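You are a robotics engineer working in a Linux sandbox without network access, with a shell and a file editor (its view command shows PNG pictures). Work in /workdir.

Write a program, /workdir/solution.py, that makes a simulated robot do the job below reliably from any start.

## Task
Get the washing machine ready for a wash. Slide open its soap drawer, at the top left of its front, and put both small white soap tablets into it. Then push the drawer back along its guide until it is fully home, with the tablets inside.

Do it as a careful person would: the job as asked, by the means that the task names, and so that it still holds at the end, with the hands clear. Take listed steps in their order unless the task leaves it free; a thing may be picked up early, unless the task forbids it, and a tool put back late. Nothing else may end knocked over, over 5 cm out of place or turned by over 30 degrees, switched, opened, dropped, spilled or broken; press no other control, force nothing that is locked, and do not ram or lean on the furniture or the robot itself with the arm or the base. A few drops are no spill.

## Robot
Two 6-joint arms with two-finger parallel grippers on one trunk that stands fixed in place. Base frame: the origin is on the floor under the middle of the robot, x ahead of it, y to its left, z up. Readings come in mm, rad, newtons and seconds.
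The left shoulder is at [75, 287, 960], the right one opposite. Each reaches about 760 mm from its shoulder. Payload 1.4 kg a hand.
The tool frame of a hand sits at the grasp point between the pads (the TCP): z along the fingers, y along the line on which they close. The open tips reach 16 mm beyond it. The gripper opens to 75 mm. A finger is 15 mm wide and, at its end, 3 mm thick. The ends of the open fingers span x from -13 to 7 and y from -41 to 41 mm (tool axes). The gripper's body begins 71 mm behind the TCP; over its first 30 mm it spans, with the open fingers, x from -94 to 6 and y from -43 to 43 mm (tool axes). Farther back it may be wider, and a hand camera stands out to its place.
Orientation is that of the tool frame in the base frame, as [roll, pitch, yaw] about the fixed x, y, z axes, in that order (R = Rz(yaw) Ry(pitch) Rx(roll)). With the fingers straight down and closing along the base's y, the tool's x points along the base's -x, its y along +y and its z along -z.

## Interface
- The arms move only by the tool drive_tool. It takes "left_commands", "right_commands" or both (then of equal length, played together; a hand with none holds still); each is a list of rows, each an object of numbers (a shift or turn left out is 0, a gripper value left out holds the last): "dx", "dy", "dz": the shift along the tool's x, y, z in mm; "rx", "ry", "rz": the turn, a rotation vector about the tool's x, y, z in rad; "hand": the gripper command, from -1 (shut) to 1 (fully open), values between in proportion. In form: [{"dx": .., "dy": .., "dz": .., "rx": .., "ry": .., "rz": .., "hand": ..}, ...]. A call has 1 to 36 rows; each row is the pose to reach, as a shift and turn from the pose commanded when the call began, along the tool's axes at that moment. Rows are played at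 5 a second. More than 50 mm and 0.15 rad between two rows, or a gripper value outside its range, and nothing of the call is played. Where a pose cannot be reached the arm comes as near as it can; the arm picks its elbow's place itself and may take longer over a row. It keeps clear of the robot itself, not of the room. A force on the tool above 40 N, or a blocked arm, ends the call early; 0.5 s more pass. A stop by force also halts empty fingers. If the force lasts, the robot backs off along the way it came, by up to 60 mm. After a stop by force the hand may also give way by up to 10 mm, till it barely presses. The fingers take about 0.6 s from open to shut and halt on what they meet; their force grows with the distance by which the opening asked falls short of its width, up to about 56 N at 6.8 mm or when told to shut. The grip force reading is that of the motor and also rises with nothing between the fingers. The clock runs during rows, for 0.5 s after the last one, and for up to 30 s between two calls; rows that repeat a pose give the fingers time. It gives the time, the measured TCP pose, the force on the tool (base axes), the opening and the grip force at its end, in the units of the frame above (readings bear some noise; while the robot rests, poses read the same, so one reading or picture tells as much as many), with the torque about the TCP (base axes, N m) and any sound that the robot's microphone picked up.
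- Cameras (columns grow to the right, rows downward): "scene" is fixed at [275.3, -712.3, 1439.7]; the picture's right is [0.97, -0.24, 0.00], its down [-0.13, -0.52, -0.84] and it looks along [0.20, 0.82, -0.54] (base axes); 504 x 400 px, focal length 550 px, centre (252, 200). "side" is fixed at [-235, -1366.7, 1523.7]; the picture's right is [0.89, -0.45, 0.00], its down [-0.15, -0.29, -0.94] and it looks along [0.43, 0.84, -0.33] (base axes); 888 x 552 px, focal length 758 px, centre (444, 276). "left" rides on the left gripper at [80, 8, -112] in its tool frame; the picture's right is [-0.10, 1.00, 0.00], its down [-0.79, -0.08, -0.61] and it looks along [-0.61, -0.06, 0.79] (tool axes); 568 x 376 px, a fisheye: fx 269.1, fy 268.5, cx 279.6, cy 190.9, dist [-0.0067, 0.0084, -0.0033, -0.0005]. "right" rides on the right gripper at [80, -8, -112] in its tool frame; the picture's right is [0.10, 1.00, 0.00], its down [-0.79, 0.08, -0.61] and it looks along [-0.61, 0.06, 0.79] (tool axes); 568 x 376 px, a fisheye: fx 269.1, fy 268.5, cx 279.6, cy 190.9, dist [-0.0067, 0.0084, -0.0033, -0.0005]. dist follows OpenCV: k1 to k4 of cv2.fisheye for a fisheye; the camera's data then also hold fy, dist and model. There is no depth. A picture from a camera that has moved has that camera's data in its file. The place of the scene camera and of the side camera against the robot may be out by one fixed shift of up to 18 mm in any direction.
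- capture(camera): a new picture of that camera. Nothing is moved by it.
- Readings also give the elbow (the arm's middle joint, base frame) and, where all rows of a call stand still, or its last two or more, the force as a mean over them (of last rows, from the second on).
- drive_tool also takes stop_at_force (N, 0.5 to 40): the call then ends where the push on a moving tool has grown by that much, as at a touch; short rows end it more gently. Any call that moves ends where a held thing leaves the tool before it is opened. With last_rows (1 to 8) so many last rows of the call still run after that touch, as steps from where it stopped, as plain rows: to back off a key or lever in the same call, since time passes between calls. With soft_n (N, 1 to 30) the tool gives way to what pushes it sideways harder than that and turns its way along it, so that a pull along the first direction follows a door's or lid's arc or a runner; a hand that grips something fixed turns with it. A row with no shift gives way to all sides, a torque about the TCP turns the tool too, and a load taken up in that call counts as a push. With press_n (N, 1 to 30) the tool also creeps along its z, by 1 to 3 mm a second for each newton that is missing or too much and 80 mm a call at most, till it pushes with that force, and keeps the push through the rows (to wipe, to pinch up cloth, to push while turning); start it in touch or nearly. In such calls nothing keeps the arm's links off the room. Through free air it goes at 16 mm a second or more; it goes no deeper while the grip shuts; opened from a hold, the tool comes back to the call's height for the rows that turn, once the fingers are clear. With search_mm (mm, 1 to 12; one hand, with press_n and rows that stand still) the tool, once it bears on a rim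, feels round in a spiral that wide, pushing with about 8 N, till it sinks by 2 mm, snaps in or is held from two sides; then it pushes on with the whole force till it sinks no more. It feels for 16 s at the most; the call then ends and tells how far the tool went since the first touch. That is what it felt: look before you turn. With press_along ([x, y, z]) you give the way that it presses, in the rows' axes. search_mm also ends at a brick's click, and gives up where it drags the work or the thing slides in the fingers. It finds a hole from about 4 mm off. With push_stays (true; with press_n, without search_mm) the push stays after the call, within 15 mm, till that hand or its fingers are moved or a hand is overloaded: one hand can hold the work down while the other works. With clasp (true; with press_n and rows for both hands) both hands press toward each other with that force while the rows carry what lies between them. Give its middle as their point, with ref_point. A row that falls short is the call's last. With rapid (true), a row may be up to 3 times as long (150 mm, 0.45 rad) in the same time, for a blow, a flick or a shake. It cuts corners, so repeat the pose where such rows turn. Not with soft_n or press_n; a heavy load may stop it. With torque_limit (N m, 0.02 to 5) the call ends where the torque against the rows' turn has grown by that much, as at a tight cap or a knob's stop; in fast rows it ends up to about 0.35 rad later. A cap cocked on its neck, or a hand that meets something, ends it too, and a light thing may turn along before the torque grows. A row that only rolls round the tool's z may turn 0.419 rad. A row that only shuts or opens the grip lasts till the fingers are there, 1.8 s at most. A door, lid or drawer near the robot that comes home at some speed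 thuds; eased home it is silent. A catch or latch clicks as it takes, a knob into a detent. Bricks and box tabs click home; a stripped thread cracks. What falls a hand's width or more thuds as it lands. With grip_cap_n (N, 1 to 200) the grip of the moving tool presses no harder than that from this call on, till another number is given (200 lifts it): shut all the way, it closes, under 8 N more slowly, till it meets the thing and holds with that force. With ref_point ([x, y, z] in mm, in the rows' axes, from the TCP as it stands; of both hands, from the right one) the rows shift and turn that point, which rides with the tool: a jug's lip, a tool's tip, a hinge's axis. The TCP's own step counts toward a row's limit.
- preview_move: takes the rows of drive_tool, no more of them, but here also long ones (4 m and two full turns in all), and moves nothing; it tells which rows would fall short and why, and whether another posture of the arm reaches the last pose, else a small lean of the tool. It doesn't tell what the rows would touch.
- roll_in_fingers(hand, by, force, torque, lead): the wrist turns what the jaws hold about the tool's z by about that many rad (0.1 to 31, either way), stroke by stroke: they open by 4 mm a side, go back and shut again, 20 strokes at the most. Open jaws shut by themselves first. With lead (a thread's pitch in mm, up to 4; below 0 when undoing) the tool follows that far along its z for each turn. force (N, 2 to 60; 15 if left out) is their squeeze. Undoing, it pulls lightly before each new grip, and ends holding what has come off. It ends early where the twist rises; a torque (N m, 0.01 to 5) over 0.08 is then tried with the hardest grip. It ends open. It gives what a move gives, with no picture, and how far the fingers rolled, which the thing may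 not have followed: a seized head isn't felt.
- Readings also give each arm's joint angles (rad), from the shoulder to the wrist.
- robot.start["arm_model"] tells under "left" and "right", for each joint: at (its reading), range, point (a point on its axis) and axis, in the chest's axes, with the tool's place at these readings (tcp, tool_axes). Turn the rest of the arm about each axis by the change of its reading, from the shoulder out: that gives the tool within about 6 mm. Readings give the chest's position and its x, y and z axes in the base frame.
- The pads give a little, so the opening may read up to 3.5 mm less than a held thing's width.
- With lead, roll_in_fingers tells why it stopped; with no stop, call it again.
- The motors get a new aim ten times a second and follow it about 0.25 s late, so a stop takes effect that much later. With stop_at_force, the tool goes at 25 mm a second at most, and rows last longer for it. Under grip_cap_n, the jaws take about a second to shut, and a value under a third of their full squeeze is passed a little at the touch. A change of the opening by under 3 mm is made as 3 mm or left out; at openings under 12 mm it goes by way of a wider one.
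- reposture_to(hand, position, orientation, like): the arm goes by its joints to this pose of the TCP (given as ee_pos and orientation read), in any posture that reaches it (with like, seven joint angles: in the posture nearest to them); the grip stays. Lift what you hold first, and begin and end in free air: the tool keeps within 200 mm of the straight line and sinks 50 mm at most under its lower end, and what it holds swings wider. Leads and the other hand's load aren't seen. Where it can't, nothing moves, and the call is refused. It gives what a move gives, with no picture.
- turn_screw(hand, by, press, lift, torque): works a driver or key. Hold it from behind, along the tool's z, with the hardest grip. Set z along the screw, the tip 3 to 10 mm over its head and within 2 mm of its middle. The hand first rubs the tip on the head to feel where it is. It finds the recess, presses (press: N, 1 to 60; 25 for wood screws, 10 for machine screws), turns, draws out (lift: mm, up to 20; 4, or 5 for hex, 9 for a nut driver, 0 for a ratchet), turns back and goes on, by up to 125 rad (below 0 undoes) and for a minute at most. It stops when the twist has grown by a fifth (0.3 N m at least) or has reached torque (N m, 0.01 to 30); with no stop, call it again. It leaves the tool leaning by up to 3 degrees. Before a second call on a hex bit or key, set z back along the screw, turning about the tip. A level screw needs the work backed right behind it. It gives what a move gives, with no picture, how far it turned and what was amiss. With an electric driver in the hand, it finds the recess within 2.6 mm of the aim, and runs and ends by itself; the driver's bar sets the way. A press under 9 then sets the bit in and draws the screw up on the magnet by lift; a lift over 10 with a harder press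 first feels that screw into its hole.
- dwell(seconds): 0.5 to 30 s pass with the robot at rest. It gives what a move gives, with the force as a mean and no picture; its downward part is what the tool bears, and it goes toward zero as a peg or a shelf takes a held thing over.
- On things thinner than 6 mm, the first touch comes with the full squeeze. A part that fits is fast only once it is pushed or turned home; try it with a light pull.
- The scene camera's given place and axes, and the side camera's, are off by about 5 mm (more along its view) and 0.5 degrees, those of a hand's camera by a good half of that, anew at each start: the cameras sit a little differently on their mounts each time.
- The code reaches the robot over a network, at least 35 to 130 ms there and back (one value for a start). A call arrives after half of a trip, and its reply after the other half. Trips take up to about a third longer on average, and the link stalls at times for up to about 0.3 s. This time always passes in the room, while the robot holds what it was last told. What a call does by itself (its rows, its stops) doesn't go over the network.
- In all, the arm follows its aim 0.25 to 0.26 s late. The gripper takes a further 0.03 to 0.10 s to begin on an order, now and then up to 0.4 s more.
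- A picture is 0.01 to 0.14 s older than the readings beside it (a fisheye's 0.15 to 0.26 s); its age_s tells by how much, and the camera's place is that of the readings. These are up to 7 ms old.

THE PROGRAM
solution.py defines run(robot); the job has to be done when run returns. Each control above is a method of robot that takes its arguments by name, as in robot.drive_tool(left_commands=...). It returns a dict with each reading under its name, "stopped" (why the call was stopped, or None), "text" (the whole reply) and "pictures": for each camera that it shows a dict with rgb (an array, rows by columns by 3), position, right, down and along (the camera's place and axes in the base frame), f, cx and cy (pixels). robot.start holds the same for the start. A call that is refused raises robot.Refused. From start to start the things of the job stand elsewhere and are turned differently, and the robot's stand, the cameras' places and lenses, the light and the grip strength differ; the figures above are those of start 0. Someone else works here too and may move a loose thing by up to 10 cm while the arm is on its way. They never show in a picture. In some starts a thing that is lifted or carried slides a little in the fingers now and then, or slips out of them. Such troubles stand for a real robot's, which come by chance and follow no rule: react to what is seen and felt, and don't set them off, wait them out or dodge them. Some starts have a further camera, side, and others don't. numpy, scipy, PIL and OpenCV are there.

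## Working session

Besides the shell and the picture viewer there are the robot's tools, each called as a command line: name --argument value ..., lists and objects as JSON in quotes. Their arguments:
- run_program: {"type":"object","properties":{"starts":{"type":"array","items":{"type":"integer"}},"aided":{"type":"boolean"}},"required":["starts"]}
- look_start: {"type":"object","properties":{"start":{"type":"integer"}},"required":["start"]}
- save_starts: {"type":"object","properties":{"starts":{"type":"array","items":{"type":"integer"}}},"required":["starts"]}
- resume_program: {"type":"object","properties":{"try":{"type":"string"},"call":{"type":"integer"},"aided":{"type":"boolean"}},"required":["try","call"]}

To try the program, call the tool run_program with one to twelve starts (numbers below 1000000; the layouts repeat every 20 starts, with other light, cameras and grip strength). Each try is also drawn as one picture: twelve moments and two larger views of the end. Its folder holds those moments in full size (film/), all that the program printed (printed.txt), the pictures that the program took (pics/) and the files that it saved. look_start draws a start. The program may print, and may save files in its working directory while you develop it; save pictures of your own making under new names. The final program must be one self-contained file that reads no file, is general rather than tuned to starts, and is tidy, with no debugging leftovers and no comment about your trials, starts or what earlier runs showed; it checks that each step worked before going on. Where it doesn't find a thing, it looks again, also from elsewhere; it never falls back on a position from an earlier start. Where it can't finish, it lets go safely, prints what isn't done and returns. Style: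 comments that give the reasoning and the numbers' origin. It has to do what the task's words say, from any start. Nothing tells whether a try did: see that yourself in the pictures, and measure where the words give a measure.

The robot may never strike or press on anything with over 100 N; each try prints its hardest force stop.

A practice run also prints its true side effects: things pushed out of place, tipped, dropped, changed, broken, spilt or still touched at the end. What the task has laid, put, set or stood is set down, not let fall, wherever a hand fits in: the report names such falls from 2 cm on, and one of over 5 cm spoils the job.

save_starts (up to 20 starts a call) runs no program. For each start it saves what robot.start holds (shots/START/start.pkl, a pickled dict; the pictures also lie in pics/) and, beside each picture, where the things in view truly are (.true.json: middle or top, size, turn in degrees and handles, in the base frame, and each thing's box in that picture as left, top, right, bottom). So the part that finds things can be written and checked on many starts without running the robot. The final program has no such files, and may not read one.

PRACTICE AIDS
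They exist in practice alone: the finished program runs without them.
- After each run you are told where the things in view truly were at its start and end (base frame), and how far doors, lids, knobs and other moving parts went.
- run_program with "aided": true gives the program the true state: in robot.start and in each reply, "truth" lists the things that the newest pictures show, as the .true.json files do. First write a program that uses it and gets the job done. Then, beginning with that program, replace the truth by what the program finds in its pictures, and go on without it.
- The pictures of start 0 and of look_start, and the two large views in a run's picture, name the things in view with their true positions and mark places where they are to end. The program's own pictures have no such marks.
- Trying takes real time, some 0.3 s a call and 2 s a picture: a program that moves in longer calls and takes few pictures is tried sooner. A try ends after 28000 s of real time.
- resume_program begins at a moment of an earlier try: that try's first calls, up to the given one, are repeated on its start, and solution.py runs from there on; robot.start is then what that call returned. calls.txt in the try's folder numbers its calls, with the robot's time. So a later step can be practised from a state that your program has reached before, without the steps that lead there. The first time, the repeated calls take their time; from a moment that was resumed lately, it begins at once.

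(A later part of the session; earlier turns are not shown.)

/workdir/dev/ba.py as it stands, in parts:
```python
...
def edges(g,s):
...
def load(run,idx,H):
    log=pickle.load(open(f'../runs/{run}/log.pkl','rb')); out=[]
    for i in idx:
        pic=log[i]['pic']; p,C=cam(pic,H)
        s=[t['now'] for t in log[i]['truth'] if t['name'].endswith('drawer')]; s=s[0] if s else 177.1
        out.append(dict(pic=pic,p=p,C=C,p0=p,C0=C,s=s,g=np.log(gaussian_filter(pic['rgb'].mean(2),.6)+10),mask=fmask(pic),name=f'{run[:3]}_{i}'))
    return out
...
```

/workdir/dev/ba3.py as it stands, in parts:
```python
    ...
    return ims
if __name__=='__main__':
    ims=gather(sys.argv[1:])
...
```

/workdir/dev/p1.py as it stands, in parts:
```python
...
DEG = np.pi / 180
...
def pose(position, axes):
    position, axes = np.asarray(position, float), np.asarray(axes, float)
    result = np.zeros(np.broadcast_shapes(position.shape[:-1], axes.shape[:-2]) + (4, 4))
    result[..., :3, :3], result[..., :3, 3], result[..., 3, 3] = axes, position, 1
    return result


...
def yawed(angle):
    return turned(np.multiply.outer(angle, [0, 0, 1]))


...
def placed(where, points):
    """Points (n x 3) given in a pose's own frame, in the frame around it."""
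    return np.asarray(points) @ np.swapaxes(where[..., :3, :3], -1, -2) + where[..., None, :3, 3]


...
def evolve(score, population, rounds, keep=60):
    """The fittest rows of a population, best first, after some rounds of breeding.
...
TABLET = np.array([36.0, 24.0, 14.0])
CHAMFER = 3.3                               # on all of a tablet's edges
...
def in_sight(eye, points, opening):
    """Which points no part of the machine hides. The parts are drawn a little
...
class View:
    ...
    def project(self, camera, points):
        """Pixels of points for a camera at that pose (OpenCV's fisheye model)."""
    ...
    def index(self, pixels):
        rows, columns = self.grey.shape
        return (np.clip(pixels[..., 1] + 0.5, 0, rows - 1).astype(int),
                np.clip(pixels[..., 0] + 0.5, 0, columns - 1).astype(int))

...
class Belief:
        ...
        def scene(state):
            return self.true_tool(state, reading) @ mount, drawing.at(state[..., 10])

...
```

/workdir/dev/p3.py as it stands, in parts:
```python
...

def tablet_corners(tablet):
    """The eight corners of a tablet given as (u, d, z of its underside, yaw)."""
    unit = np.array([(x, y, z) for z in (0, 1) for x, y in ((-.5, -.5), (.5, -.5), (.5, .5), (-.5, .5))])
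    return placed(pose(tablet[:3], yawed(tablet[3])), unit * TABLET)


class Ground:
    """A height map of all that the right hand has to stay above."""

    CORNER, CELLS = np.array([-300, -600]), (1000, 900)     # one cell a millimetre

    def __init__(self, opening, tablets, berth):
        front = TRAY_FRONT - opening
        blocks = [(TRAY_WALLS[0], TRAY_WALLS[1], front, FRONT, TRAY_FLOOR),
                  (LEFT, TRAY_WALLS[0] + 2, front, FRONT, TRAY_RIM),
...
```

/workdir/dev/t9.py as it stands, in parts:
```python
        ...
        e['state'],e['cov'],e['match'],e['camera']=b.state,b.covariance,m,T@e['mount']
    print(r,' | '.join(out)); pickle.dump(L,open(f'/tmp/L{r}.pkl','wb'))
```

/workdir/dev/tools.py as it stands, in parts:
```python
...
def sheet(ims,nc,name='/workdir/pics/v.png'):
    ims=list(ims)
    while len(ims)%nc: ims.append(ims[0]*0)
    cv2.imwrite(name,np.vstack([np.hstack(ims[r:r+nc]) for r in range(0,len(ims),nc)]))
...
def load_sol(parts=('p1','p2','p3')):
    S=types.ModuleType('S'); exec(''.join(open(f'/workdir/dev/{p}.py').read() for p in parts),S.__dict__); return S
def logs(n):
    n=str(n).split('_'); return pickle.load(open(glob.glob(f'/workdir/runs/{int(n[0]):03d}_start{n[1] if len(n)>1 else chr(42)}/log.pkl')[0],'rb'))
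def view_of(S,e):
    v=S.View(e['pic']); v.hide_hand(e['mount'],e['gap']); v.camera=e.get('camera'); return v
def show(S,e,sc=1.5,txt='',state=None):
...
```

View /workdir/pics/v.png

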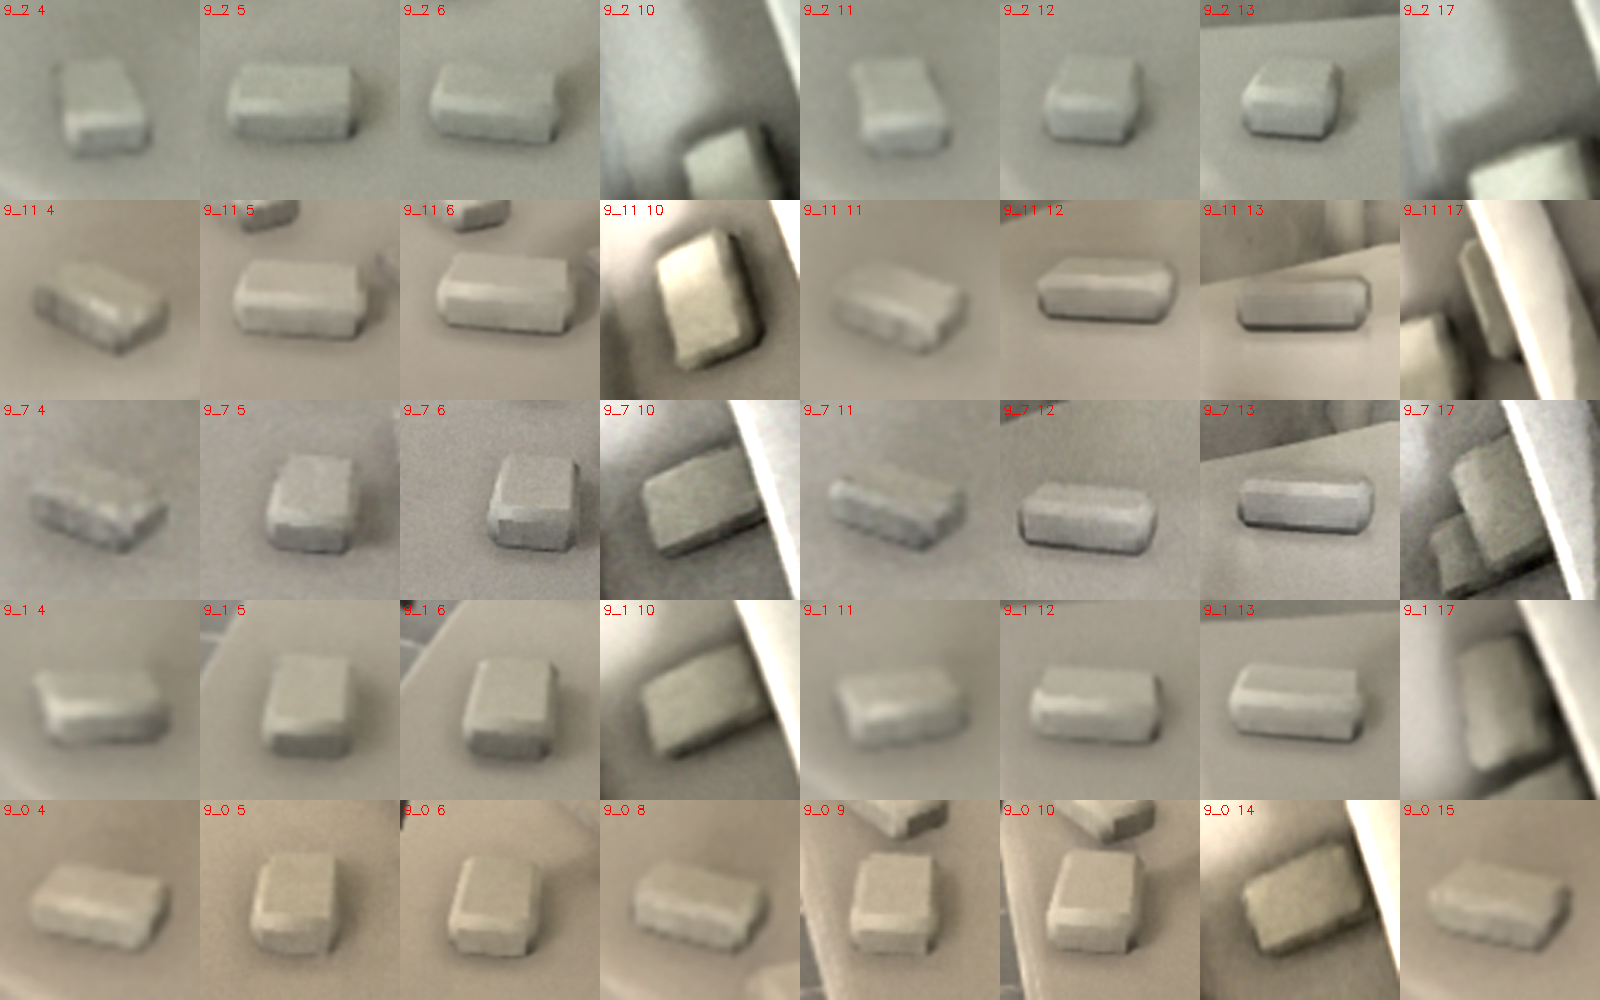

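```bash
cd /workdir/dev; cat > t10.py <<'E'
from tools import *
ims=[]
for r,i in (('8_6',4),('9_2',4),('9_11',4),('9_7',4),('9_1',4),('9_0',4),('9_7',12),('9_11',17),('9_2',17)):
    e=logs(r)[i]; ims.append(e['pic']['rgb'][:,:,::-1].copy())
sheet(ims,3)
E
python3 t10.py; python3 -c "
import json,glob
for s in range(20):
    t=json.load(open(glob.glob(f'/workdir/shots/{s}/pics/*scene.true.json')[0]))
    t=t if isinstance(t,list) else t.get('things',t)
    print(s,[x['name'] for x in t])
" | cut -c1-220
```

```text
0 ['washing machine soap drawer', 'dishwasher tablet', 'dishwasher tablet', 'washing machine power button', 'washing machine program dial', 'washing machine start button', 'bread board', 'face cloth']
1 ['washing machine soap drawer', 'dishwasher tablet', 'dishwasher tablet', 'washing machine power button', 'washing machine program dial', 'washing machine start button', 'bread board']
2 ['washing machine soap drawer', 'dishwasher tablet', 'dishwasher tablet', 'washing machine power button', 'bread board', 'washing machine program dial', 'washing machine start button']
3 ['washing machine soap drawer', 'dishwasher tablet', 'dishwasher tablet', 'washing machine start button', 'bread board', 'washing machine power button']
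4 ['washing machine soap drawer', 'dishwasher tablet', 'dishwasher tablet', 'washing machine start button', 'bread board', 'washing machine power button']
5 ['washing machine soap drawer', 'dishwasher tablet', 'dishwasher tablet', 'bread board', 'washing machine program dial', 'washing machine power button', 'washing machine start button', 'face cloth']
6 ['washing machine soap drawer', 'dishwasher tablet', 'dishwasher tablet', 'washing machine power button', 'washing machine start button', 'washing machine program dial', 'bread board']
7 ['washing machine soap drawer', 'dishwasher tablet', 'dishwasher tablet', 'bread board', 'washing machine power button', 'washing machine program dial', 'washing machine start button']
8 ['washing machine soap drawer', 'dishwasher tablet', 'dishwasher tablet', 'washing machine start button', 'washing machine power button', 'bread board']
9 ['washing machine soap drawer', 'dishwasher tablet', 'dishwasher tablet', 'washing machine program dial', 'washing machine power button', 'washing machine start button', 'bread board']
10 ['washing machine soap drawer', 'dishwasher tablet', 'dishwasher tablet', 'washing machine start button', 'washing machine power button', 'bread board']
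11 ['washing machine soap drawer', 'dishwasher tablet', 'dishwasher tablet', 'washing machine start button', 'washing machine power button', 'bread board']
12 ['washing machine soap drawer', 'dishwasher tablet', 'dishwasher tablet', 'washing machine program dial', 'washing machine power button', 'washing machine start button', 'bread board', 'face cloth']
13 ['washing machine soap drawer', 'dishwasher tablet', 'dishwasher tablet', 'washing machine program dial', 'washing machine power button', 'bread board', 'washing machine start button']
14 ['washing machine soap drawer', 'dishwasher tablet', 'dishwasher tablet', 'washing machine program dial', 'washing machine power button', 'bread board', 'washing machine start button', 'face cloth']
15 ['washing machine soap drawer', 'dishwasher tablet', 'dishwasher tablet', 'bread board', 'washing machine program dial', 'washing machine power button', 'washing machine start button']
16 ['washing machine soap drawer', 'dishwasher tablet', 'dishwasher tablet', 'washing machine start button', 'washing machine power button', 'bread board', 'washing machine program dial']
17 ['washing machine soap drawer', 'dishwasher tablet', 'dishwasher tablet', 'washing machine power button', 'washing machine start button', 'washing machine program dial', 'bread board']
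18 ['washing machine soap drawer', 'dishwasher tablet', 'dishwasher tablet', 'washing machine power button', 'washing machine program dial', 'washing machine start button', 'bread board']
19 ['washing machine soap drawer', 'dishwasher tablet', 'dishwasher tablet', 'washing machine start button', 'bread board', 'washing machine power button', 'washing machine program dial']
```

View /workdir/pics/v.png

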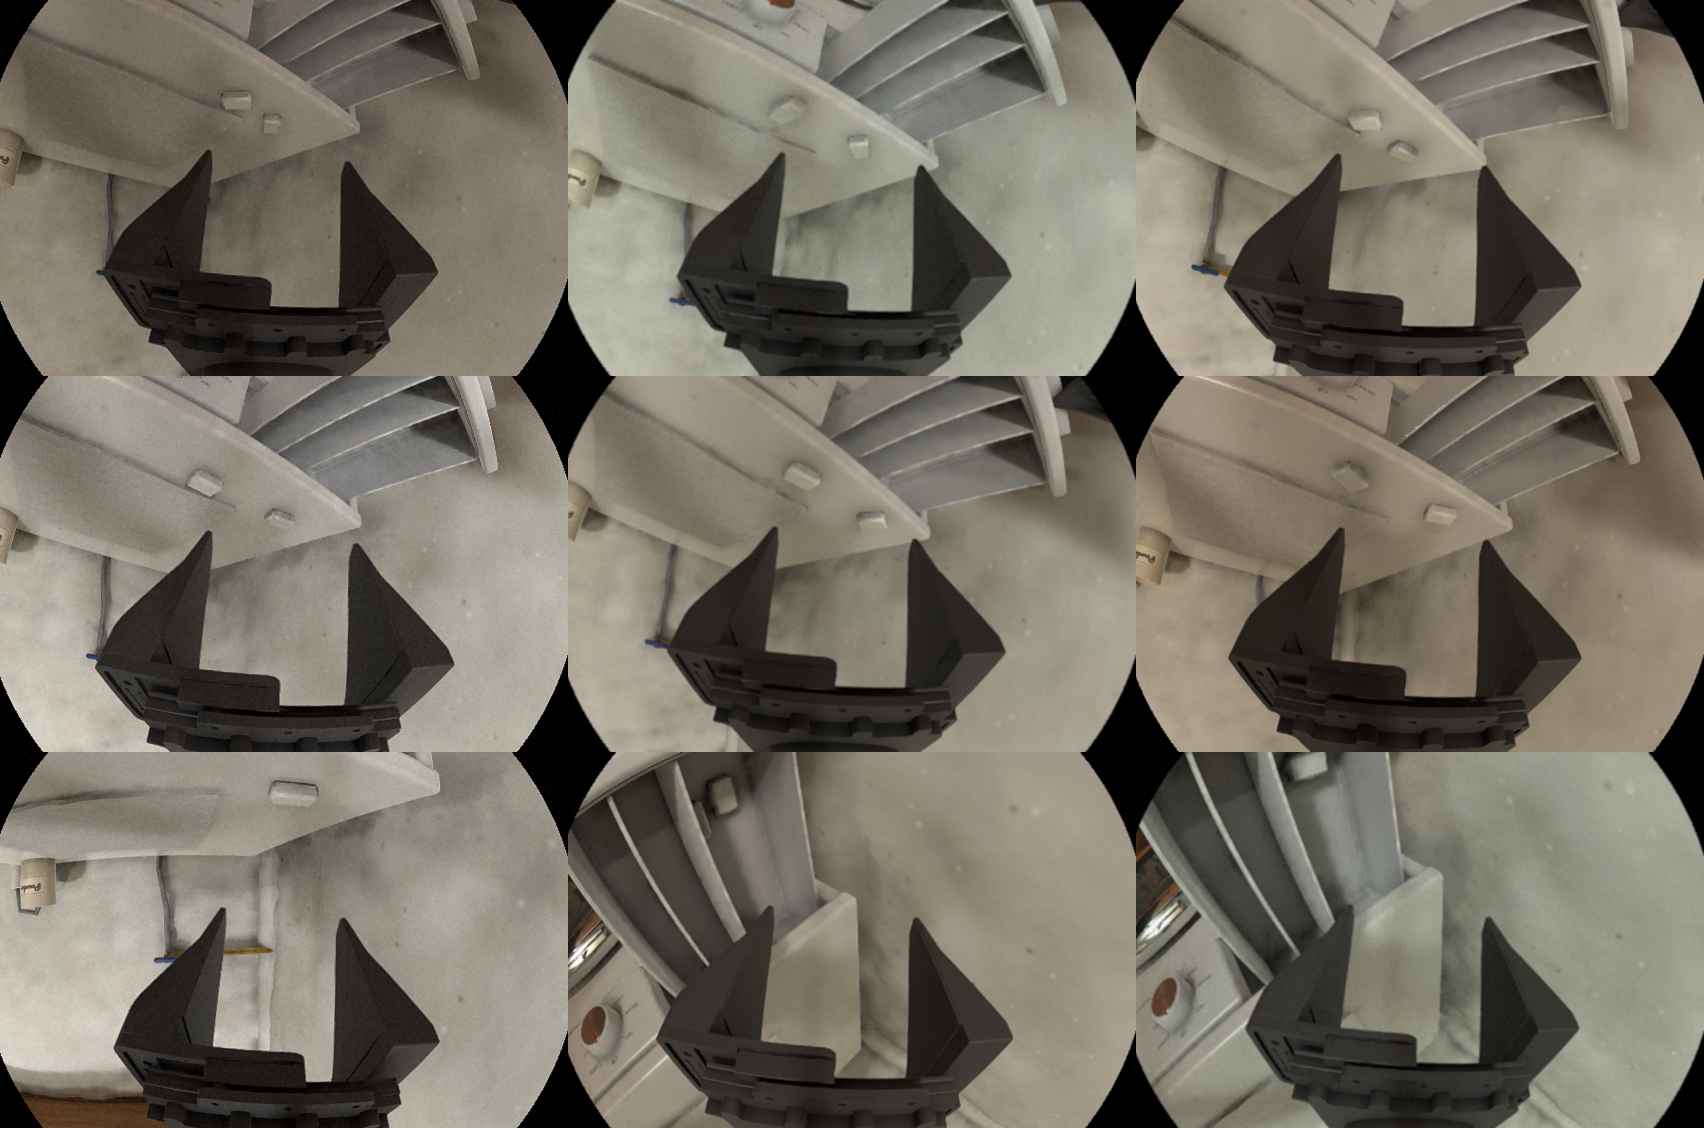

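```bash
cd /workdir/dev; cat > t11.py <<'E'
from tools import *
S=load_sol()
from scipy.ndimage import map_coordinates
def outline(tablets, eye, count=5):
    where=S.pose(tablets[:,:3]+[0,0,7],S.yawed(tablets[:,3]))
    e=np.einsum('nij,ni->nj',where[:,:3,:3],eye-where[:,:3,3])
    core=S.TABLET/2-S.CHAMFER; axes=np.vstack([np.eye(3),-np.eye(3)]); mid=np.zeros((6,3))
    for _ in range(2):
        n=np.cross(axes,mid-e[:,None]); n/=np.linalg.norm(n,axis=-1,keepdims=True)
        mid=np.sign(n)*core+.9*S.CHAMFER*n
    pts=mid[:,:,None]+np.linspace(-.9,.9,count)[:,None]*(axes*core)[:,None]
    return S.placed(where,pts.reshape(len(e),-1,3)).reshape(pts.shape), n@np.swapaxes(where[:,:3,:3],1,2)
if __name__=='__main__':
  ims=[]
  for r in ('8_6','9_2','9_11','9_7','9_1','9_0'):
    L=pickle.load(open(f'/tmp/L{r}.pkl','rb'))
    for i,e in enumerate(L):
        if e['side']!='right' or not e['finds']: continue
        v=view_of(S,e)
        for t in e['tabs']:
            c=v.project(v.camera,np.array([t[:3]+[0,0,7]]))[0]; 
            if not v.free[v.index(c)] or not S.in_sight(v.camera[:3,3],t[None,:3]+[0,0,14],200)[0]: continue
            w=int(269*64/np.linalg.norm(v.camera[:3,3]-t[:3]))
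            a=cv2.getRectSubPix(np.ascontiguousarray(e['pic']['rgb'][:,:,::-1]),(w,w),tuple(map(float,c)))
            a=cv2.resize(a,(130,130),interpolation=cv2.INTER_CUBIC); a=np.uint8(np.clip(128+(a/a.mean()-1)*330,0,255))
            p,n=outline(t[None,:4],v.camera[:3,3]); q=(v.project(v.camera,p.reshape(-1,3))-c)*130/w+64.5
            for x in q: a[int(np.clip(x[1]+.5,0,129)),int(np.clip(x[0]+.5,0,129))]=(0,0,255)
            a=cv2.rotate(a,cv2.ROTATE_180); cv2.putText(a,f'{r} {i}',(3,12),0,.4,(0,0,255),1); ims.append(a)
  print(len(ims)); sheet(ims,13)
E
python3 t11.py
```

```text
80
```

View /workdir/pics/v.png

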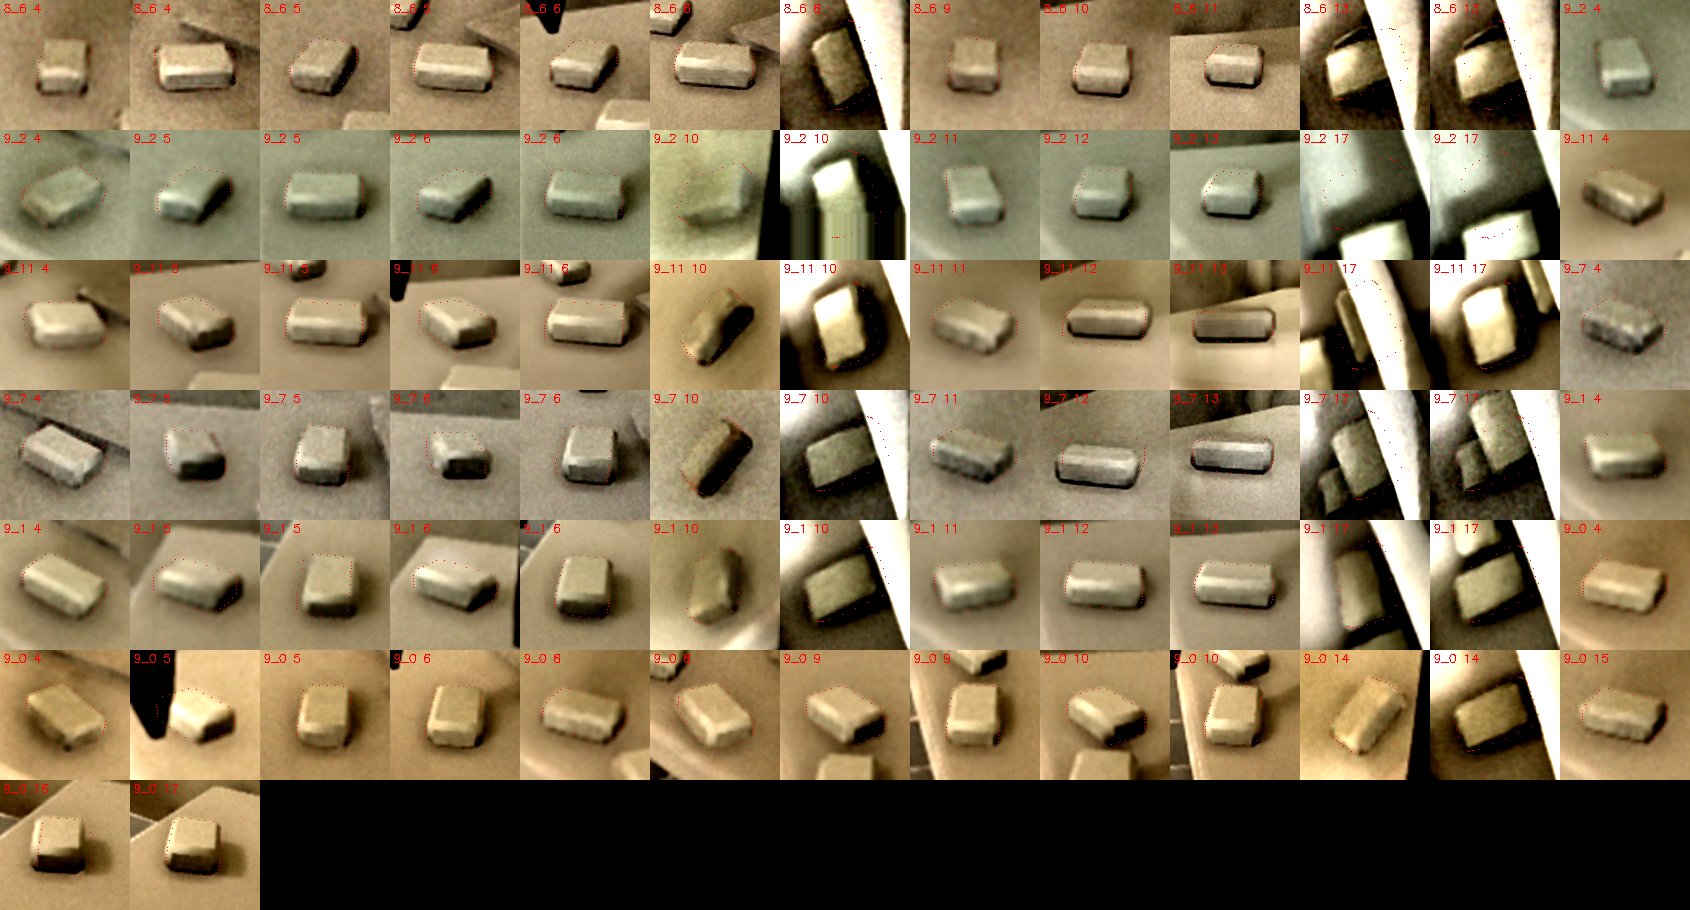

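```bash
cd /workdir/dev; cat > p2.py <<'E'


# --------------------------------------------------------------- the tablets
# A tablet is (u, d, z of its underside, yaw). White on white, it differs from the
# machine by a few percent only; but it alone has a closed outline of its size.

def tablet_pose(tablets):
    return pose(tablets[..., :3] + [0, 0, TABLET[2] / 2], yawed(tablets[..., 3]))


def tablet_corners(tablet):
    unit = np.array([(x, y, z) for z in (-1, 1) for x, y in ((-1, -1), (1, -1), (1, 1), (-1, 1))])
    return placed(tablet_pose(tablet), unit * TABLET / 2)


def tablet_outline(tablets, eye, count):
    """Points on the six edges that bound each tablet as seen from the eye
    (tablets x 6 x count x 3), and the outward direction at each edge."""
    where = tablet_pose(tablets)
    eye = placed(np.linalg.inv(where), eye[None])
    core, runs = TABLET / 2 - CHAMFER, np.vstack([np.eye(3), -np.eye(3)])
    middles = np.zeros((6, 3))
    # Twice, since from near by each edge is seen from a direction of its own.
    for _ in range(2):
        outward = np.cross(runs, middles - eye)
        outward /= np.linalg.norm(outward, axis=-1, keepdims=True)
        middles = np.sign(outward) * core + 0.9 * CHAMFER * outward
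    points = middles[:, :, None] + np.linspace(-0.85, 0.85, count)[:, None] * (runs * core)[:, None]
    return placed(where[:, None], points), outward @ np.swapaxes(where[:, :3, :3], 1, 2)


def outline_score(view, grey, tablets, width, count):
    """How clearly the picture shows each tablet's whole outline, from 0 to 1."""
    eye = view.camera[:3, 3]
    points, outward = tablet_outline(tablets, eye, count)
    pixel = np.linalg.norm(points - eye, axis=-1, keepdims=True) / view.picture["f"]
    step = width * pixel * outward[:, :, None]
    pixels = view.project(view.camera, np.stack([points - step, points + step]))
    inner, outer = map_coordinates(grey, [pixels[..., 1], pixels[..., 0]], order=1, mode="nearest")
    seen = view.free[view.index(pixels[1])]
    rise = (inner - outer) * seen
    contrast = np.abs(rise.mean(2))
    clear = contrast / (contrast + P['half'])
    weights = np.array(P['w'] * 2, float)
    return np.exp(np.log(clear + P['eps']) @ weights / weights.sum()) - P['eps']


P = dict(half=0.04, eps=0.1, w=[3, 2, 1], s1=0.6, w1=1.2)


def find_tablets(view, level, area, most=4):
    spacing = 3.5
    u, d, yaw = np.meshgrid(np.arange(area[0], area[1], spacing), np.arange(area[2], area[3], spacing), np.arange(0, np.pi, 15 * DEG))
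    tablets = np.c_[u.ravel(), d.ravel(), np.full(u.size, level), yaw.ravel()]
    tablets = tablets[view.free[view.index(view.project(view.camera, tablets[:, :3]))]]
    coarse, fine = cv2.GaussianBlur(view.grey, (0, 0), 1.2), cv2.GaussianBlur(view.grey, (0, 0), P['s1'])
    scores = outline_score(view, coarse, tablets, 2, 3)
    found = []
    for _ in range(most):
        if not len(scores):
            break
        near = np.linalg.norm(tablets[:, :2] - tablets[scores.argmax(), :2], axis=1) < 22
        best = tablets[near][np.argsort(-scores[near])[:40]]
        guesses = np.repeat(best, 25, 0) + np.random.default_rng(0).normal(0, [1.5, 1.5, 0, 6 * DEG], (len(best) * 25, 4))
        best = evolve(lambda t: outline_score(view, fine, t, P['w1'], 8), guesses, 3, keep=30)[:1]
        found.append(np.r_[best[0], outline_score(view, fine, best, P['w1'], 8)])
        tablets, scores = tablets[~near], scores[~near]
    return found
E
python3 - <<'E'
s=open('p3.py').read()
a=s.index('def tablet_corners'); b=s.index('class Ground')
open('p3.py','w').write(s[:a]+s[b:])
E
cat > t12.py <<'E'
from tools import *
S=load_sol()
for a in sys.argv[1:]: k,x=a.split('='); S.P[k]=eval(x)
errs=[];fp=[];ims=[]; t0=time.time()
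for r in ('8_6','9_2','9_11','9_7','9_1','9_0'):
    L=pickle.load(open(f'/tmp/L{r}.pkl','rb'))
    for i,e in enumerate(L):
        if e['side']!='right' or not e['finds'] or e['finds'][0][0]!=850: continue
        v=view_of(S,e); level,area,_=e['finds'][0]; tabs=[t for t in e['tabs'] if abs(t[2]-850)<3]
        got=S.find_tablets(v,level,area,5 if area[1]-area[0]>100 else 1); o=[]
        for g in got:
            dd=[np.linalg.norm(g[:2]-t[:2]) for t in tabs]
            if dd and min(dd)<15:
                t=tabs[np.argmin(dd)]; er=np.r_[g[:2]-t[:2],((g[3]-t[3])*57.3+90)%180-90,g[4]]; errs.append(er); o.append('T%.2f(%.0f %.0f %.0f)'%(g[4],*er[:3]))
            else: fp.append(g[4]); o.append('f%.2f@%.0f,%.0f'%(g[4],*g[:2]))
        print(r,i,len(tabs),*o)
errs=np.array(errs); print(len(errs),'rms',np.sqrt((errs[:,:3]**2).mean(0)),'true',np.sort(errs[:,3])[:6].round(2).tolist(),'false',np.sort(fp)[-6:].round(2).tolist(),time.time()-t0)
E
python3 t12.py
```

```text
8_6 4 2 T0.77(3 -2 -1) T0.70(3 -3 -3) T0.69(-6 10 -6) f0.52@99,106 f0.51@38,103
8_6 5 2 T0.76(-1 -1 -0)
8_6 6 2 T0.80(-2 1 -0)
8_6 9 1 T0.68(2 -1 -5) f0.45@-86,147 f0.45@38,108 f0.50@-2,113 f0.48@265,120
8_6 10 1 T0.72(1 -1 -3)
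8_6 11 1 T0.72(-1 1 12)
9_2 4 2 f0.49@219,102 T0.62(0 -4 -5) T0.63(2 -3 -10) T0.59(1 -2 0) f0.45@208,110
9_2 5 2 T0.67(1 -1 -0)
9_2 6 2 T0.57(2 -1 -4)
9_2 11 1 T0.68(-3 0 -3) f0.52@221,107 T0.50(11 -9 -30) f0.47@259,121 f0.45@-93,147
9_2 12 1 T0.69(-6 2 -0)
9_2 13 1 T0.71(-7 2 -2)
9_11 4 2 T0.67(3 3 4) T0.65(3 -3 24) f0.59@45,91 f0.56@-3,73 f0.52@19,96
9_11 5 2 T0.73(-4 2 2)
9_11 6 2 T0.76(-4 3 -1)
9_11 11 1 T0.64(1 -3 4) f0.49@238,113 f0.45@228,105 f0.46@-99,136 f0.44@-2,113
9_11 12 1 T0.75(-1 7 -3)
9_11 13 1 T0.74(2 -9 18)
9_7 4 2 T0.79(0 -1 0) T0.63(1 -4 -73) f0.48@127,105 f0.48@-94,126 f0.51@259,110
9_7 5 2 T0.74(0 -1 -0)
9_7 6 2 T0.69(0 2 6)
9_7 11 1 T0.63(1 -1 24) f0.47@-74,145 f0.50@268,118 f0.42@-73,138 f0.47@-74,145
9_7 12 1 f0.79@-8,77
9_7 13 1 T0.76(0 -4 -16)
9_1 4 2 T0.71(-2 0 1) T0.64(3 -1 -13) f0.52@3,44 f0.49@101,43 f0.54@85,100
9_1 5 2 T0.70(0 3 2)
9_1 6 2 T0.67(2 -0 7)
9_1 11 1 T0.64(1 -1 1) f0.50@-4,54 f0.52@-109,134 f0.48@-22,43 f0.40@248,117
9_1 12 1 T0.74(-2 -0 3)
9_1 13 1 T0.75(-3 1 -2)
9_0 4 2 T0.75(0 0 -0) T0.59(0 -4 -11) T0.59(0 -4 -12) f0.51@17,43 f0.48@97,101
9_0 5 2 T0.69(-1 0 0)
9_0 6 2 T0.66(-1 0 5)
9_0 8 2 T0.69(-2 -0 -4) T0.72(-1 1 2) T0.55(0 -6 2) f0.48@32,40 f0.45@-96,140
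9_0 9 2 T0.78(-3 -0 2)
9_0 10 2 T0.79(-2 -0 2)
9_0 15 1 T0.70(-1 1 0) f0.43@-93,138 f0.49@16,44 f0.45@51,126 T0.45(-12 5 -40)
9_0 16 1 T0.74(2 -4 4)
9_0 17 1 f0.69@-12,54
9_0 19 0 f0.45@-91,140 f0.35@183,113 f0.38@97,124 f0.40@157,123 f0.42@253,138
9_0 20 0 f0.49@-68,26 f0.40@-99,41 f0.40@60,123 f0.39@-93,143 f0.38@100,124
9_0 21 0 f0.46@164,121 f0.50@-67,29 f0.44@-88,34 f0.40@173,138 f0.39@209,130
50 rms [ 3.4  3.3 14.5] true [0.45, 0.5, 0.55, 0.57, 0.59, 0.59] false [0.52, 0.54, 0.56, 0.59, 0.69, 0.79] 9.743378400802612
```

```bash
cd /workdir/dev; cp p2.py p2_outline.py; cat > p2.py <<'E'


# --------------------------------------------------------------- the tablets
# A tablet is (u, d, z of its underside, yaw). White on white, it differs from the
# machine by a few percent only, too little for edges. So the shading of a whole
# patch of the picture is compared with that of a chamfered block.

def tablet_pose(tablets):
    return pose(tablets[..., :3] + [0, 0, TABLET[2] / 2], yawed(tablets[..., 3]))


def tablet_corners(tablet):
    unit = np.array([(x, y, z) for z in (-1, 1) for x, y in ((-1, -1), (1, -1), (1, 1), (-1, 1))])
    return placed(tablet_pose(tablet), unit * TABLET / 2)


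# The 26 facets of a tablet: facet . point <= limit holds inside it.
FACETS = np.array([facet for facet in np.ndindex(3, 3, 3) if facet != (1, 1, 1)]) - 1.0
FACET_LIMITS = np.abs(FACETS) @ (TABLET / 2 - CHAMFER) + CHAMFER
P = dict(r=30, m=9, sp=1.2, h1=3., h2=10., win=9, lam=1.)


def shading_terms(tablets, eye, rays):
    """For each tablet and ray, the terms that its brightness is a sum of: on the
    tablet a function of the facet's direction, around it a soft shadow."""
    where = tablet_pose(tablets).astype(np.float32)
    eye = placed(np.linalg.inv(where), eye[None]).astype(np.float32)
    rays = rays.astype(np.float32) @ where[:, :3, :3]
    height = (FACET_LIMITS - eye @ FACETS.T).astype(np.float32)
    nearness = (FACETS.astype(np.float32) / height.swapaxes(1, 2)) @ rays.swapaxes(1, 2)
    front = height.swapaxes(1, 2) < 0
    entering = np.where(front, nearness, np.float32(1e3))
    hit = entering.min(1) > np.where(front, np.float32(0), nearness).max(1)
    x, y, z = (FACETS / np.linalg.norm(FACETS, axis=1, keepdims=True)).T
    table = np.float32(np.vstack([np.c_[x * 0 + 1, x, y, z, x * x, y * y, x * z, y * z, z < 0], np.zeros(9)]))
    facets = table[np.where(hit, entering.argmin(1), -1)]
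    ground = (eye - rays * (eye[..., 2:] + np.float32(TABLET[2] / 2)) / rays[..., 2:])[..., :2]
    core = np.float32(TABLET[:2] / 2 - CHAMFER)
    off = ground - np.clip(ground, -core, core)
    distance = np.linalg.norm(off, axis=-1, keepdims=True) + np.float32(0.1)
    near, far = ~hit[..., None] * np.exp(-distance / P['h1']), ~hit[..., None] * np.exp(-distance / P['h2'])
    return np.concatenate([facets, near, far, far * off / distance], -1)


class Patch:
    """The brightness along rays that pass near a place."""

    def __init__(self, view, tablet, margin, spacing):
        self.eye = view.camera[:3, 3]
        corners = tablet_corners(tablet)
        middle = corners.mean(0)
        ahead = (middle - self.eye) / np.linalg.norm(middle - self.eye)
        sideways = np.cross(ahead, [0, 0, 1])
        axes = np.array([sideways, np.cross(ahead, sideways)]) / np.linalg.norm(sideways)
        hull = cv2.convexHull(np.float32((corners - middle) @ axes.T))
        grid = np.mgrid[-40:40:spacing, -40:40:spacing].reshape(2, -1).T
        grid = grid[[cv2.pointPolygonTest(hull, point, True) > -margin for point in grid.tolist()]]
        points = middle + grid @ axes
        pixels = view.project(view.camera, points)
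        rays = points - self.eye
        level = self.eye + rays * ((corners[-1, 2] - self.eye[2]) / rays[:, 2:])
        seen = view.free[view.index(pixels)] & (rays[:, 2] < 0) & in_sight(self.eye, level, view.opening)
        self.share = seen.mean()
        self.rays, self.grid, pixels = rays[seen], grid[seen], pixels[seen]
        self.shade = map_coordinates(view.grey, pixels.T[::-1], order=1)
        x, y = self.grid.T / 20
        self.smooth = np.linalg.qr(np.c_[x * 0 + 1, x, y])[0].astype(np.float32)
        self.shade -= self.smooth @ (self.shade @ self.smooth)

    def explained(self, tablets):
        """The share of the brightness's variance that each tablet accounts for."""
        terms = shading_terms(tablets, self.eye, self.rays)
        plain = self.smooth.T @ terms
        gram = terms.swapaxes(1, 2) @ terms - plain.swapaxes(1, 2) @ plain + P['lam'] * np.eye(terms.shape[2])
        sums = (self.shade @ terms)[..., None]
        return (np.linalg.solve(gram, sums) * sums).sum((1, 2)) / (self.shade @ self.shade)


def fit_tablet(view, guess):
    random = np.random.default_rng(0)
    guesses = guess + random.uniform(-1, 1, (700, 4)) * [12, 12, 0, np.pi / 2]
    for margin, spacing in ((16, 2.2), (6, P['sp'])):
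        patch = Patch(view, guess, margin, spacing)
        if patch.share < 0.4:
            return guess, 0.0, 0
        guesses = evolve(patch.explained, guesses, 3, keep=20)
        guess = guesses[0]
        guesses = guess + random.normal(0, 1, (200, 4)) * [2, 2, 0, 10 * DEG]
    return guess, patch.explained(guess[None])[0], patch.shade.std()


def find_tablets(view, level, area, most=4):
    u, d = np.meshgrid(np.arange(area[0], area[1], 2.0), np.arange(area[2], area[3], 2.0))
    places = np.c_[u.ravel(), d.ravel(), np.full(u.size, level + TABLET[2] / 2)]
    gy, gx = np.gradient(cv2.GaussianBlur(view.grey, (0, 0), 1.0)) * view.free
    gx, gy = np.array([gx, gy]) / np.maximum(np.hypot(gx, gy) / 0.03, 1)
    xx, xy, yy = (cv2.GaussianBlur(product, (0, 0), P['win']) for product in (gx * gx, gx * gy, gy * gy))
    where = view.index(view.project(view.camera, places))
    promise = (xx + yy - np.hypot(xx - yy, 2 * xy))[where] * view.free[where] * in_sight(view.camera[:3, 3], places, view.opening)
    found = []
    for _ in range(most):
        place = places[promise.argmax()]
        tablet, quality, sd = fit_tablet(view, np.r_[place[:2], level, 0])
        found.append(np.r_[tablet, quality, sd, np.linalg.norm(tablet[:2] - place[:2]), np.sqrt(promise.max())])
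        promise[np.linalg.norm(places[:, :2] - (tablet if quality > 0.6 else place)[:2], axis=1) < 26] = 0
    return found
E
sed -i "s/v.camera=e.get('camera'); return v/v.camera=e.get('camera'); v.opening=e['state'][10] if 'state' in e else 0; return v/" tools.py
sed -i "s/o.append('T%.2f(%.0f %.0f %.0f)'%(g\[4\],\*er\[:3\]))/o.append('T%.2f(%.0f %.0f %.0f|%.0f %.0f %.0f)'%(g[4],*er[:3],g[5]*1000,g[6],g[7]*1000))/; s/o.append('f%.2f@%.0f,%.0f'%(g\[4\],\*g\[:2\]))/o.append('f%.2f@%.0f,%.0f|%.0f %.0f'%(g[4],*g[:2],g[5]*1000,g[7]*1000))/" t12.py; python3 t12.py
```

```text
8_6 4 2 T0.76(1 -1 0|80 8 19) T0.74(0 -1 -1|118 18 18) T0.76(1 -1 -1|81 27 17) T0.76(1 -1 -1|81 27 17) T0.76(1 -1 -1|81 27 17)
8_6 5 2 T0.70(2 -1 2|125 17 22)
8_6 6 2 T0.63(-1 0 1|147 21 23)
8_6 9 1 T0.81(-0 1 -2|85 7 17) f0.65@-3,112|81 15 T0.78(5 -5 -2|85 19 14) f0.70@-86,24|116 13 f0.66@26,74|74 13
8_6 10 1 T0.79(2 -2 0|111 7 21)
8_6 11 1 T0.75(-2 5 1|156 17 22)
9_2 4 2 T0.77(1 -0 -6|76 12 18) T0.57(9 -11 -69|74 13 16) T0.73(0 -3 5|71 15 16) T0.70(-10 3 9|76 16 15) T0.57(-11 4 90|68 26 14)
9_2 5 2 T0.52(-5 7 82|97 13 20)
9_2 6 2 T0.60(-5 6 79|102 18 18)
9_2 11 1 T0.81(-0 -1 -1|79 9 18) T0.82(-1 -1 -1|81 27 14) T0.82(-1 -1 -1|81 27 14) T0.82(-1 -1 -1|81 27 14) T0.82(-1 -1 -1|81 27 14)
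9_2 12 1 T0.74(-3 3 -2|99 9 20)
9_2 13 1 T0.71(-6 3 -3|131 17 19)
9_11 4 2 f0.55@44,100|96 19 T0.70(-0 -0 -2|98 9 18) f0.64@45,96|110 17 T0.69(6 -4 -84|105 19 17) T0.68(-1 -0 -0|106 12 17)
9_11 5 2 T0.74(-4 3 1|117 18 20)
9_11 6 2 T0.52(-6 12 81|136 15 18)
9_11 11 1 T0.74(-1 -1 3|78 12 18) T0.72(6 -4 -81|83 19 16) f0.70@-17,118|84 15 f0.38@8,74|77 14 f0.69@-91,28|95 13
9_11 12 1 T0.80(-0 11 -0|130 16 18)
9_11 13 1 T0.72(1 -1 1|170 20 21)
9_7 4 2 T0.67(-0 -2 -0|125 16 20) T0.75(-1 -1 -1|87 11 18) f0.51@104,122|114 17 T0.71(6 -4 -87|92 19 16) T0.61(1 -3 -10|124 26 15)
9_7 5 2 T0.73(-10 1 -6|116 20 20)
9_7 6 2 T0.72(-1 3 2|125 15 20)
9_7 11 1 T0.75(4 -2 -86|97 6 17) T0.62(-1 5 -85|85 18 15) T0.75(5 -2 -86|96 26 14) T0.75(5 -2 -86|96 26 14) T0.75(5 -2 -86|96 26 14)
9_7 12 1 T0.81(2 -15 2|128 17 18)
9_7 13 1 T0.82(-1 1 -2|164 19 19)
9_1 4 2 T0.83(-2 -1 1|96 17 19) T0.82(-2 -1 1|97 27 17) T0.82(-2 -1 1|97 27 17) T0.82(-2 -1 1|97 27 17) T0.82(-2 -1 1|97 27 17)
9_1 5 2 T0.80(-0 3 -2|125 12 19)
9_1 6 2 T0.81(0 1 -1|129 11 21)
9_1 11 1 T0.70(-2 -1 7|86 16 17) T0.75(-3 -4 11|93 23 16) T0.75(-2 -0 10|89 30 15) T0.75(-2 -0 10|89 30 15) T0.75(-2 -0 10|89 30 15)
9_1 12 1 T0.76(-2 -0 3|107 16 20)
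9_1 13 1 T0.76(-2 0 4|115 17 19)
9_0 4 2 T0.82(1 -1 1|96 13 19) T0.71(0 -1 2|85 19 17) T0.63(-0 5 -87|99 20 16) T0.62(8 -3 -89|97 19 16) T0.67(-2 5 -69|91 23 16)
9_0 5 2 T0.73(-1 0 2|99 15 19)
9_0 6 2 T0.71(-1 1 2|104 15 20)
9_0 8 2 T0.74(0 -0 5|88 15 20) T0.78(-1 -0 1|98 22 20) f0.32@32,58|98 19 T0.62(-1 7 -85|91 21 16) f0.58@90,18|160 16
9_0 9 2 T0.51(-7 -8 -69|156 14 22)
9_0 10 2 T0.61(-1 1 2|155 21 23)
9_0 15 1 T0.77(-0 0 5|92 11 19) T0.65(7 -1 -88|96 19 16) T0.65(-1 7 -84|95 21 16) T0.66(-2 6 -85|91 28 14) T0.66(-2 6 -85|91 28 14)
9_0 16 1 T0.71(7 2 -68|171 16 22)
9_0 17 1 T0.73(-2 -1 -3|183 12 22)
9_0 19 0 f0.61@-109,148|76 10 f0.76@-65,16|116 10 f0.51@-91,270|91 10 f0.66@-115,172|72 10 f0.59@-108,141|78 10
9_0 20 0 f0.67@-63,23|122 16 f0.67@-84,12|116 15 f0.63@-89,31|114 14 f0.61@63,126|46 13 f0.69@-110,158|72 13
9_0 21 0 f0.68@-62,26|104 16 f0.70@-81,13|97 15 f0.70@-84,30|97 13 f0.76@167,127|82 10 f0.73@159,136|63 10
80 rms [ 3.7  4.  44.4] true [0.51, 0.52, 0.52, 0.57, 0.57, 0.6] false [0.7, 0.7, 0.7, 0.73, 0.76, 0.76] 53.54497456550598
```

```bash
cd /workdir/dev; cat > t13.py <<'E'
from tools import *
np.set_printoptions(precision=2)
S=load_sol(); ims=[]; C=[]
for r in ('8_6','9_2','9_11','9_7','9_1','9_0'):
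    L=pickle.load(open(f'/tmp/L{r}.pkl','rb'))
    for i,e in enumerate(L):
        if e['side']!='right' or not e['finds'] or e['finds'][0][0]!=850 or i not in (4,6,11,13): continue
        v=view_of(S,e)
        for t in e['tabs']:
            if abs(t[2]-850)>1: continue
            p=S.Patch(v,t[:4],8,1.); g=t[:4]+np.random.default_rng(0).normal(0,1,(300,4))*[2,2,0,.05]; b=S.evolve(p.explained,g,3,keep=20)[:1]
            T=S.shading_terms(b,p.eye,p.rays)[0]; T=T-p.smooth@(p.smooth.T@T); c=np.linalg.solve(T.T@T+np.eye(T.shape[1]),T.T@p.shade); C.append(c)
            col=[]
            for val in (p.shade,T@c,p.shade-T@c):
                a=np.full((80,80),0,np.uint8); a[(p.grid[:,1]+40).astype(int),(p.grid[:,0]+40).astype(int)]=np.clip(128+val*600,0,255); col.append(cv2.resize(a[12:68,6:74],None,fx=1.6,fy=1.6))
            ims.append(np.vstack(col))
print(np.mean(C,0),np.std(C,0)); sheet(ims,15)
E
python3 t13.py
```

```text
[-0.1  -0.   -0.03  0.16 -0.06 -0.06  0.06 -0.01 -0.01 -0.2  -0.16  0.02  0.02] [0.06 0.11 0.13 0.04 0.1  0.08 0.13 0.13 0.09 0.13 0.14 0.09 0.08]
```

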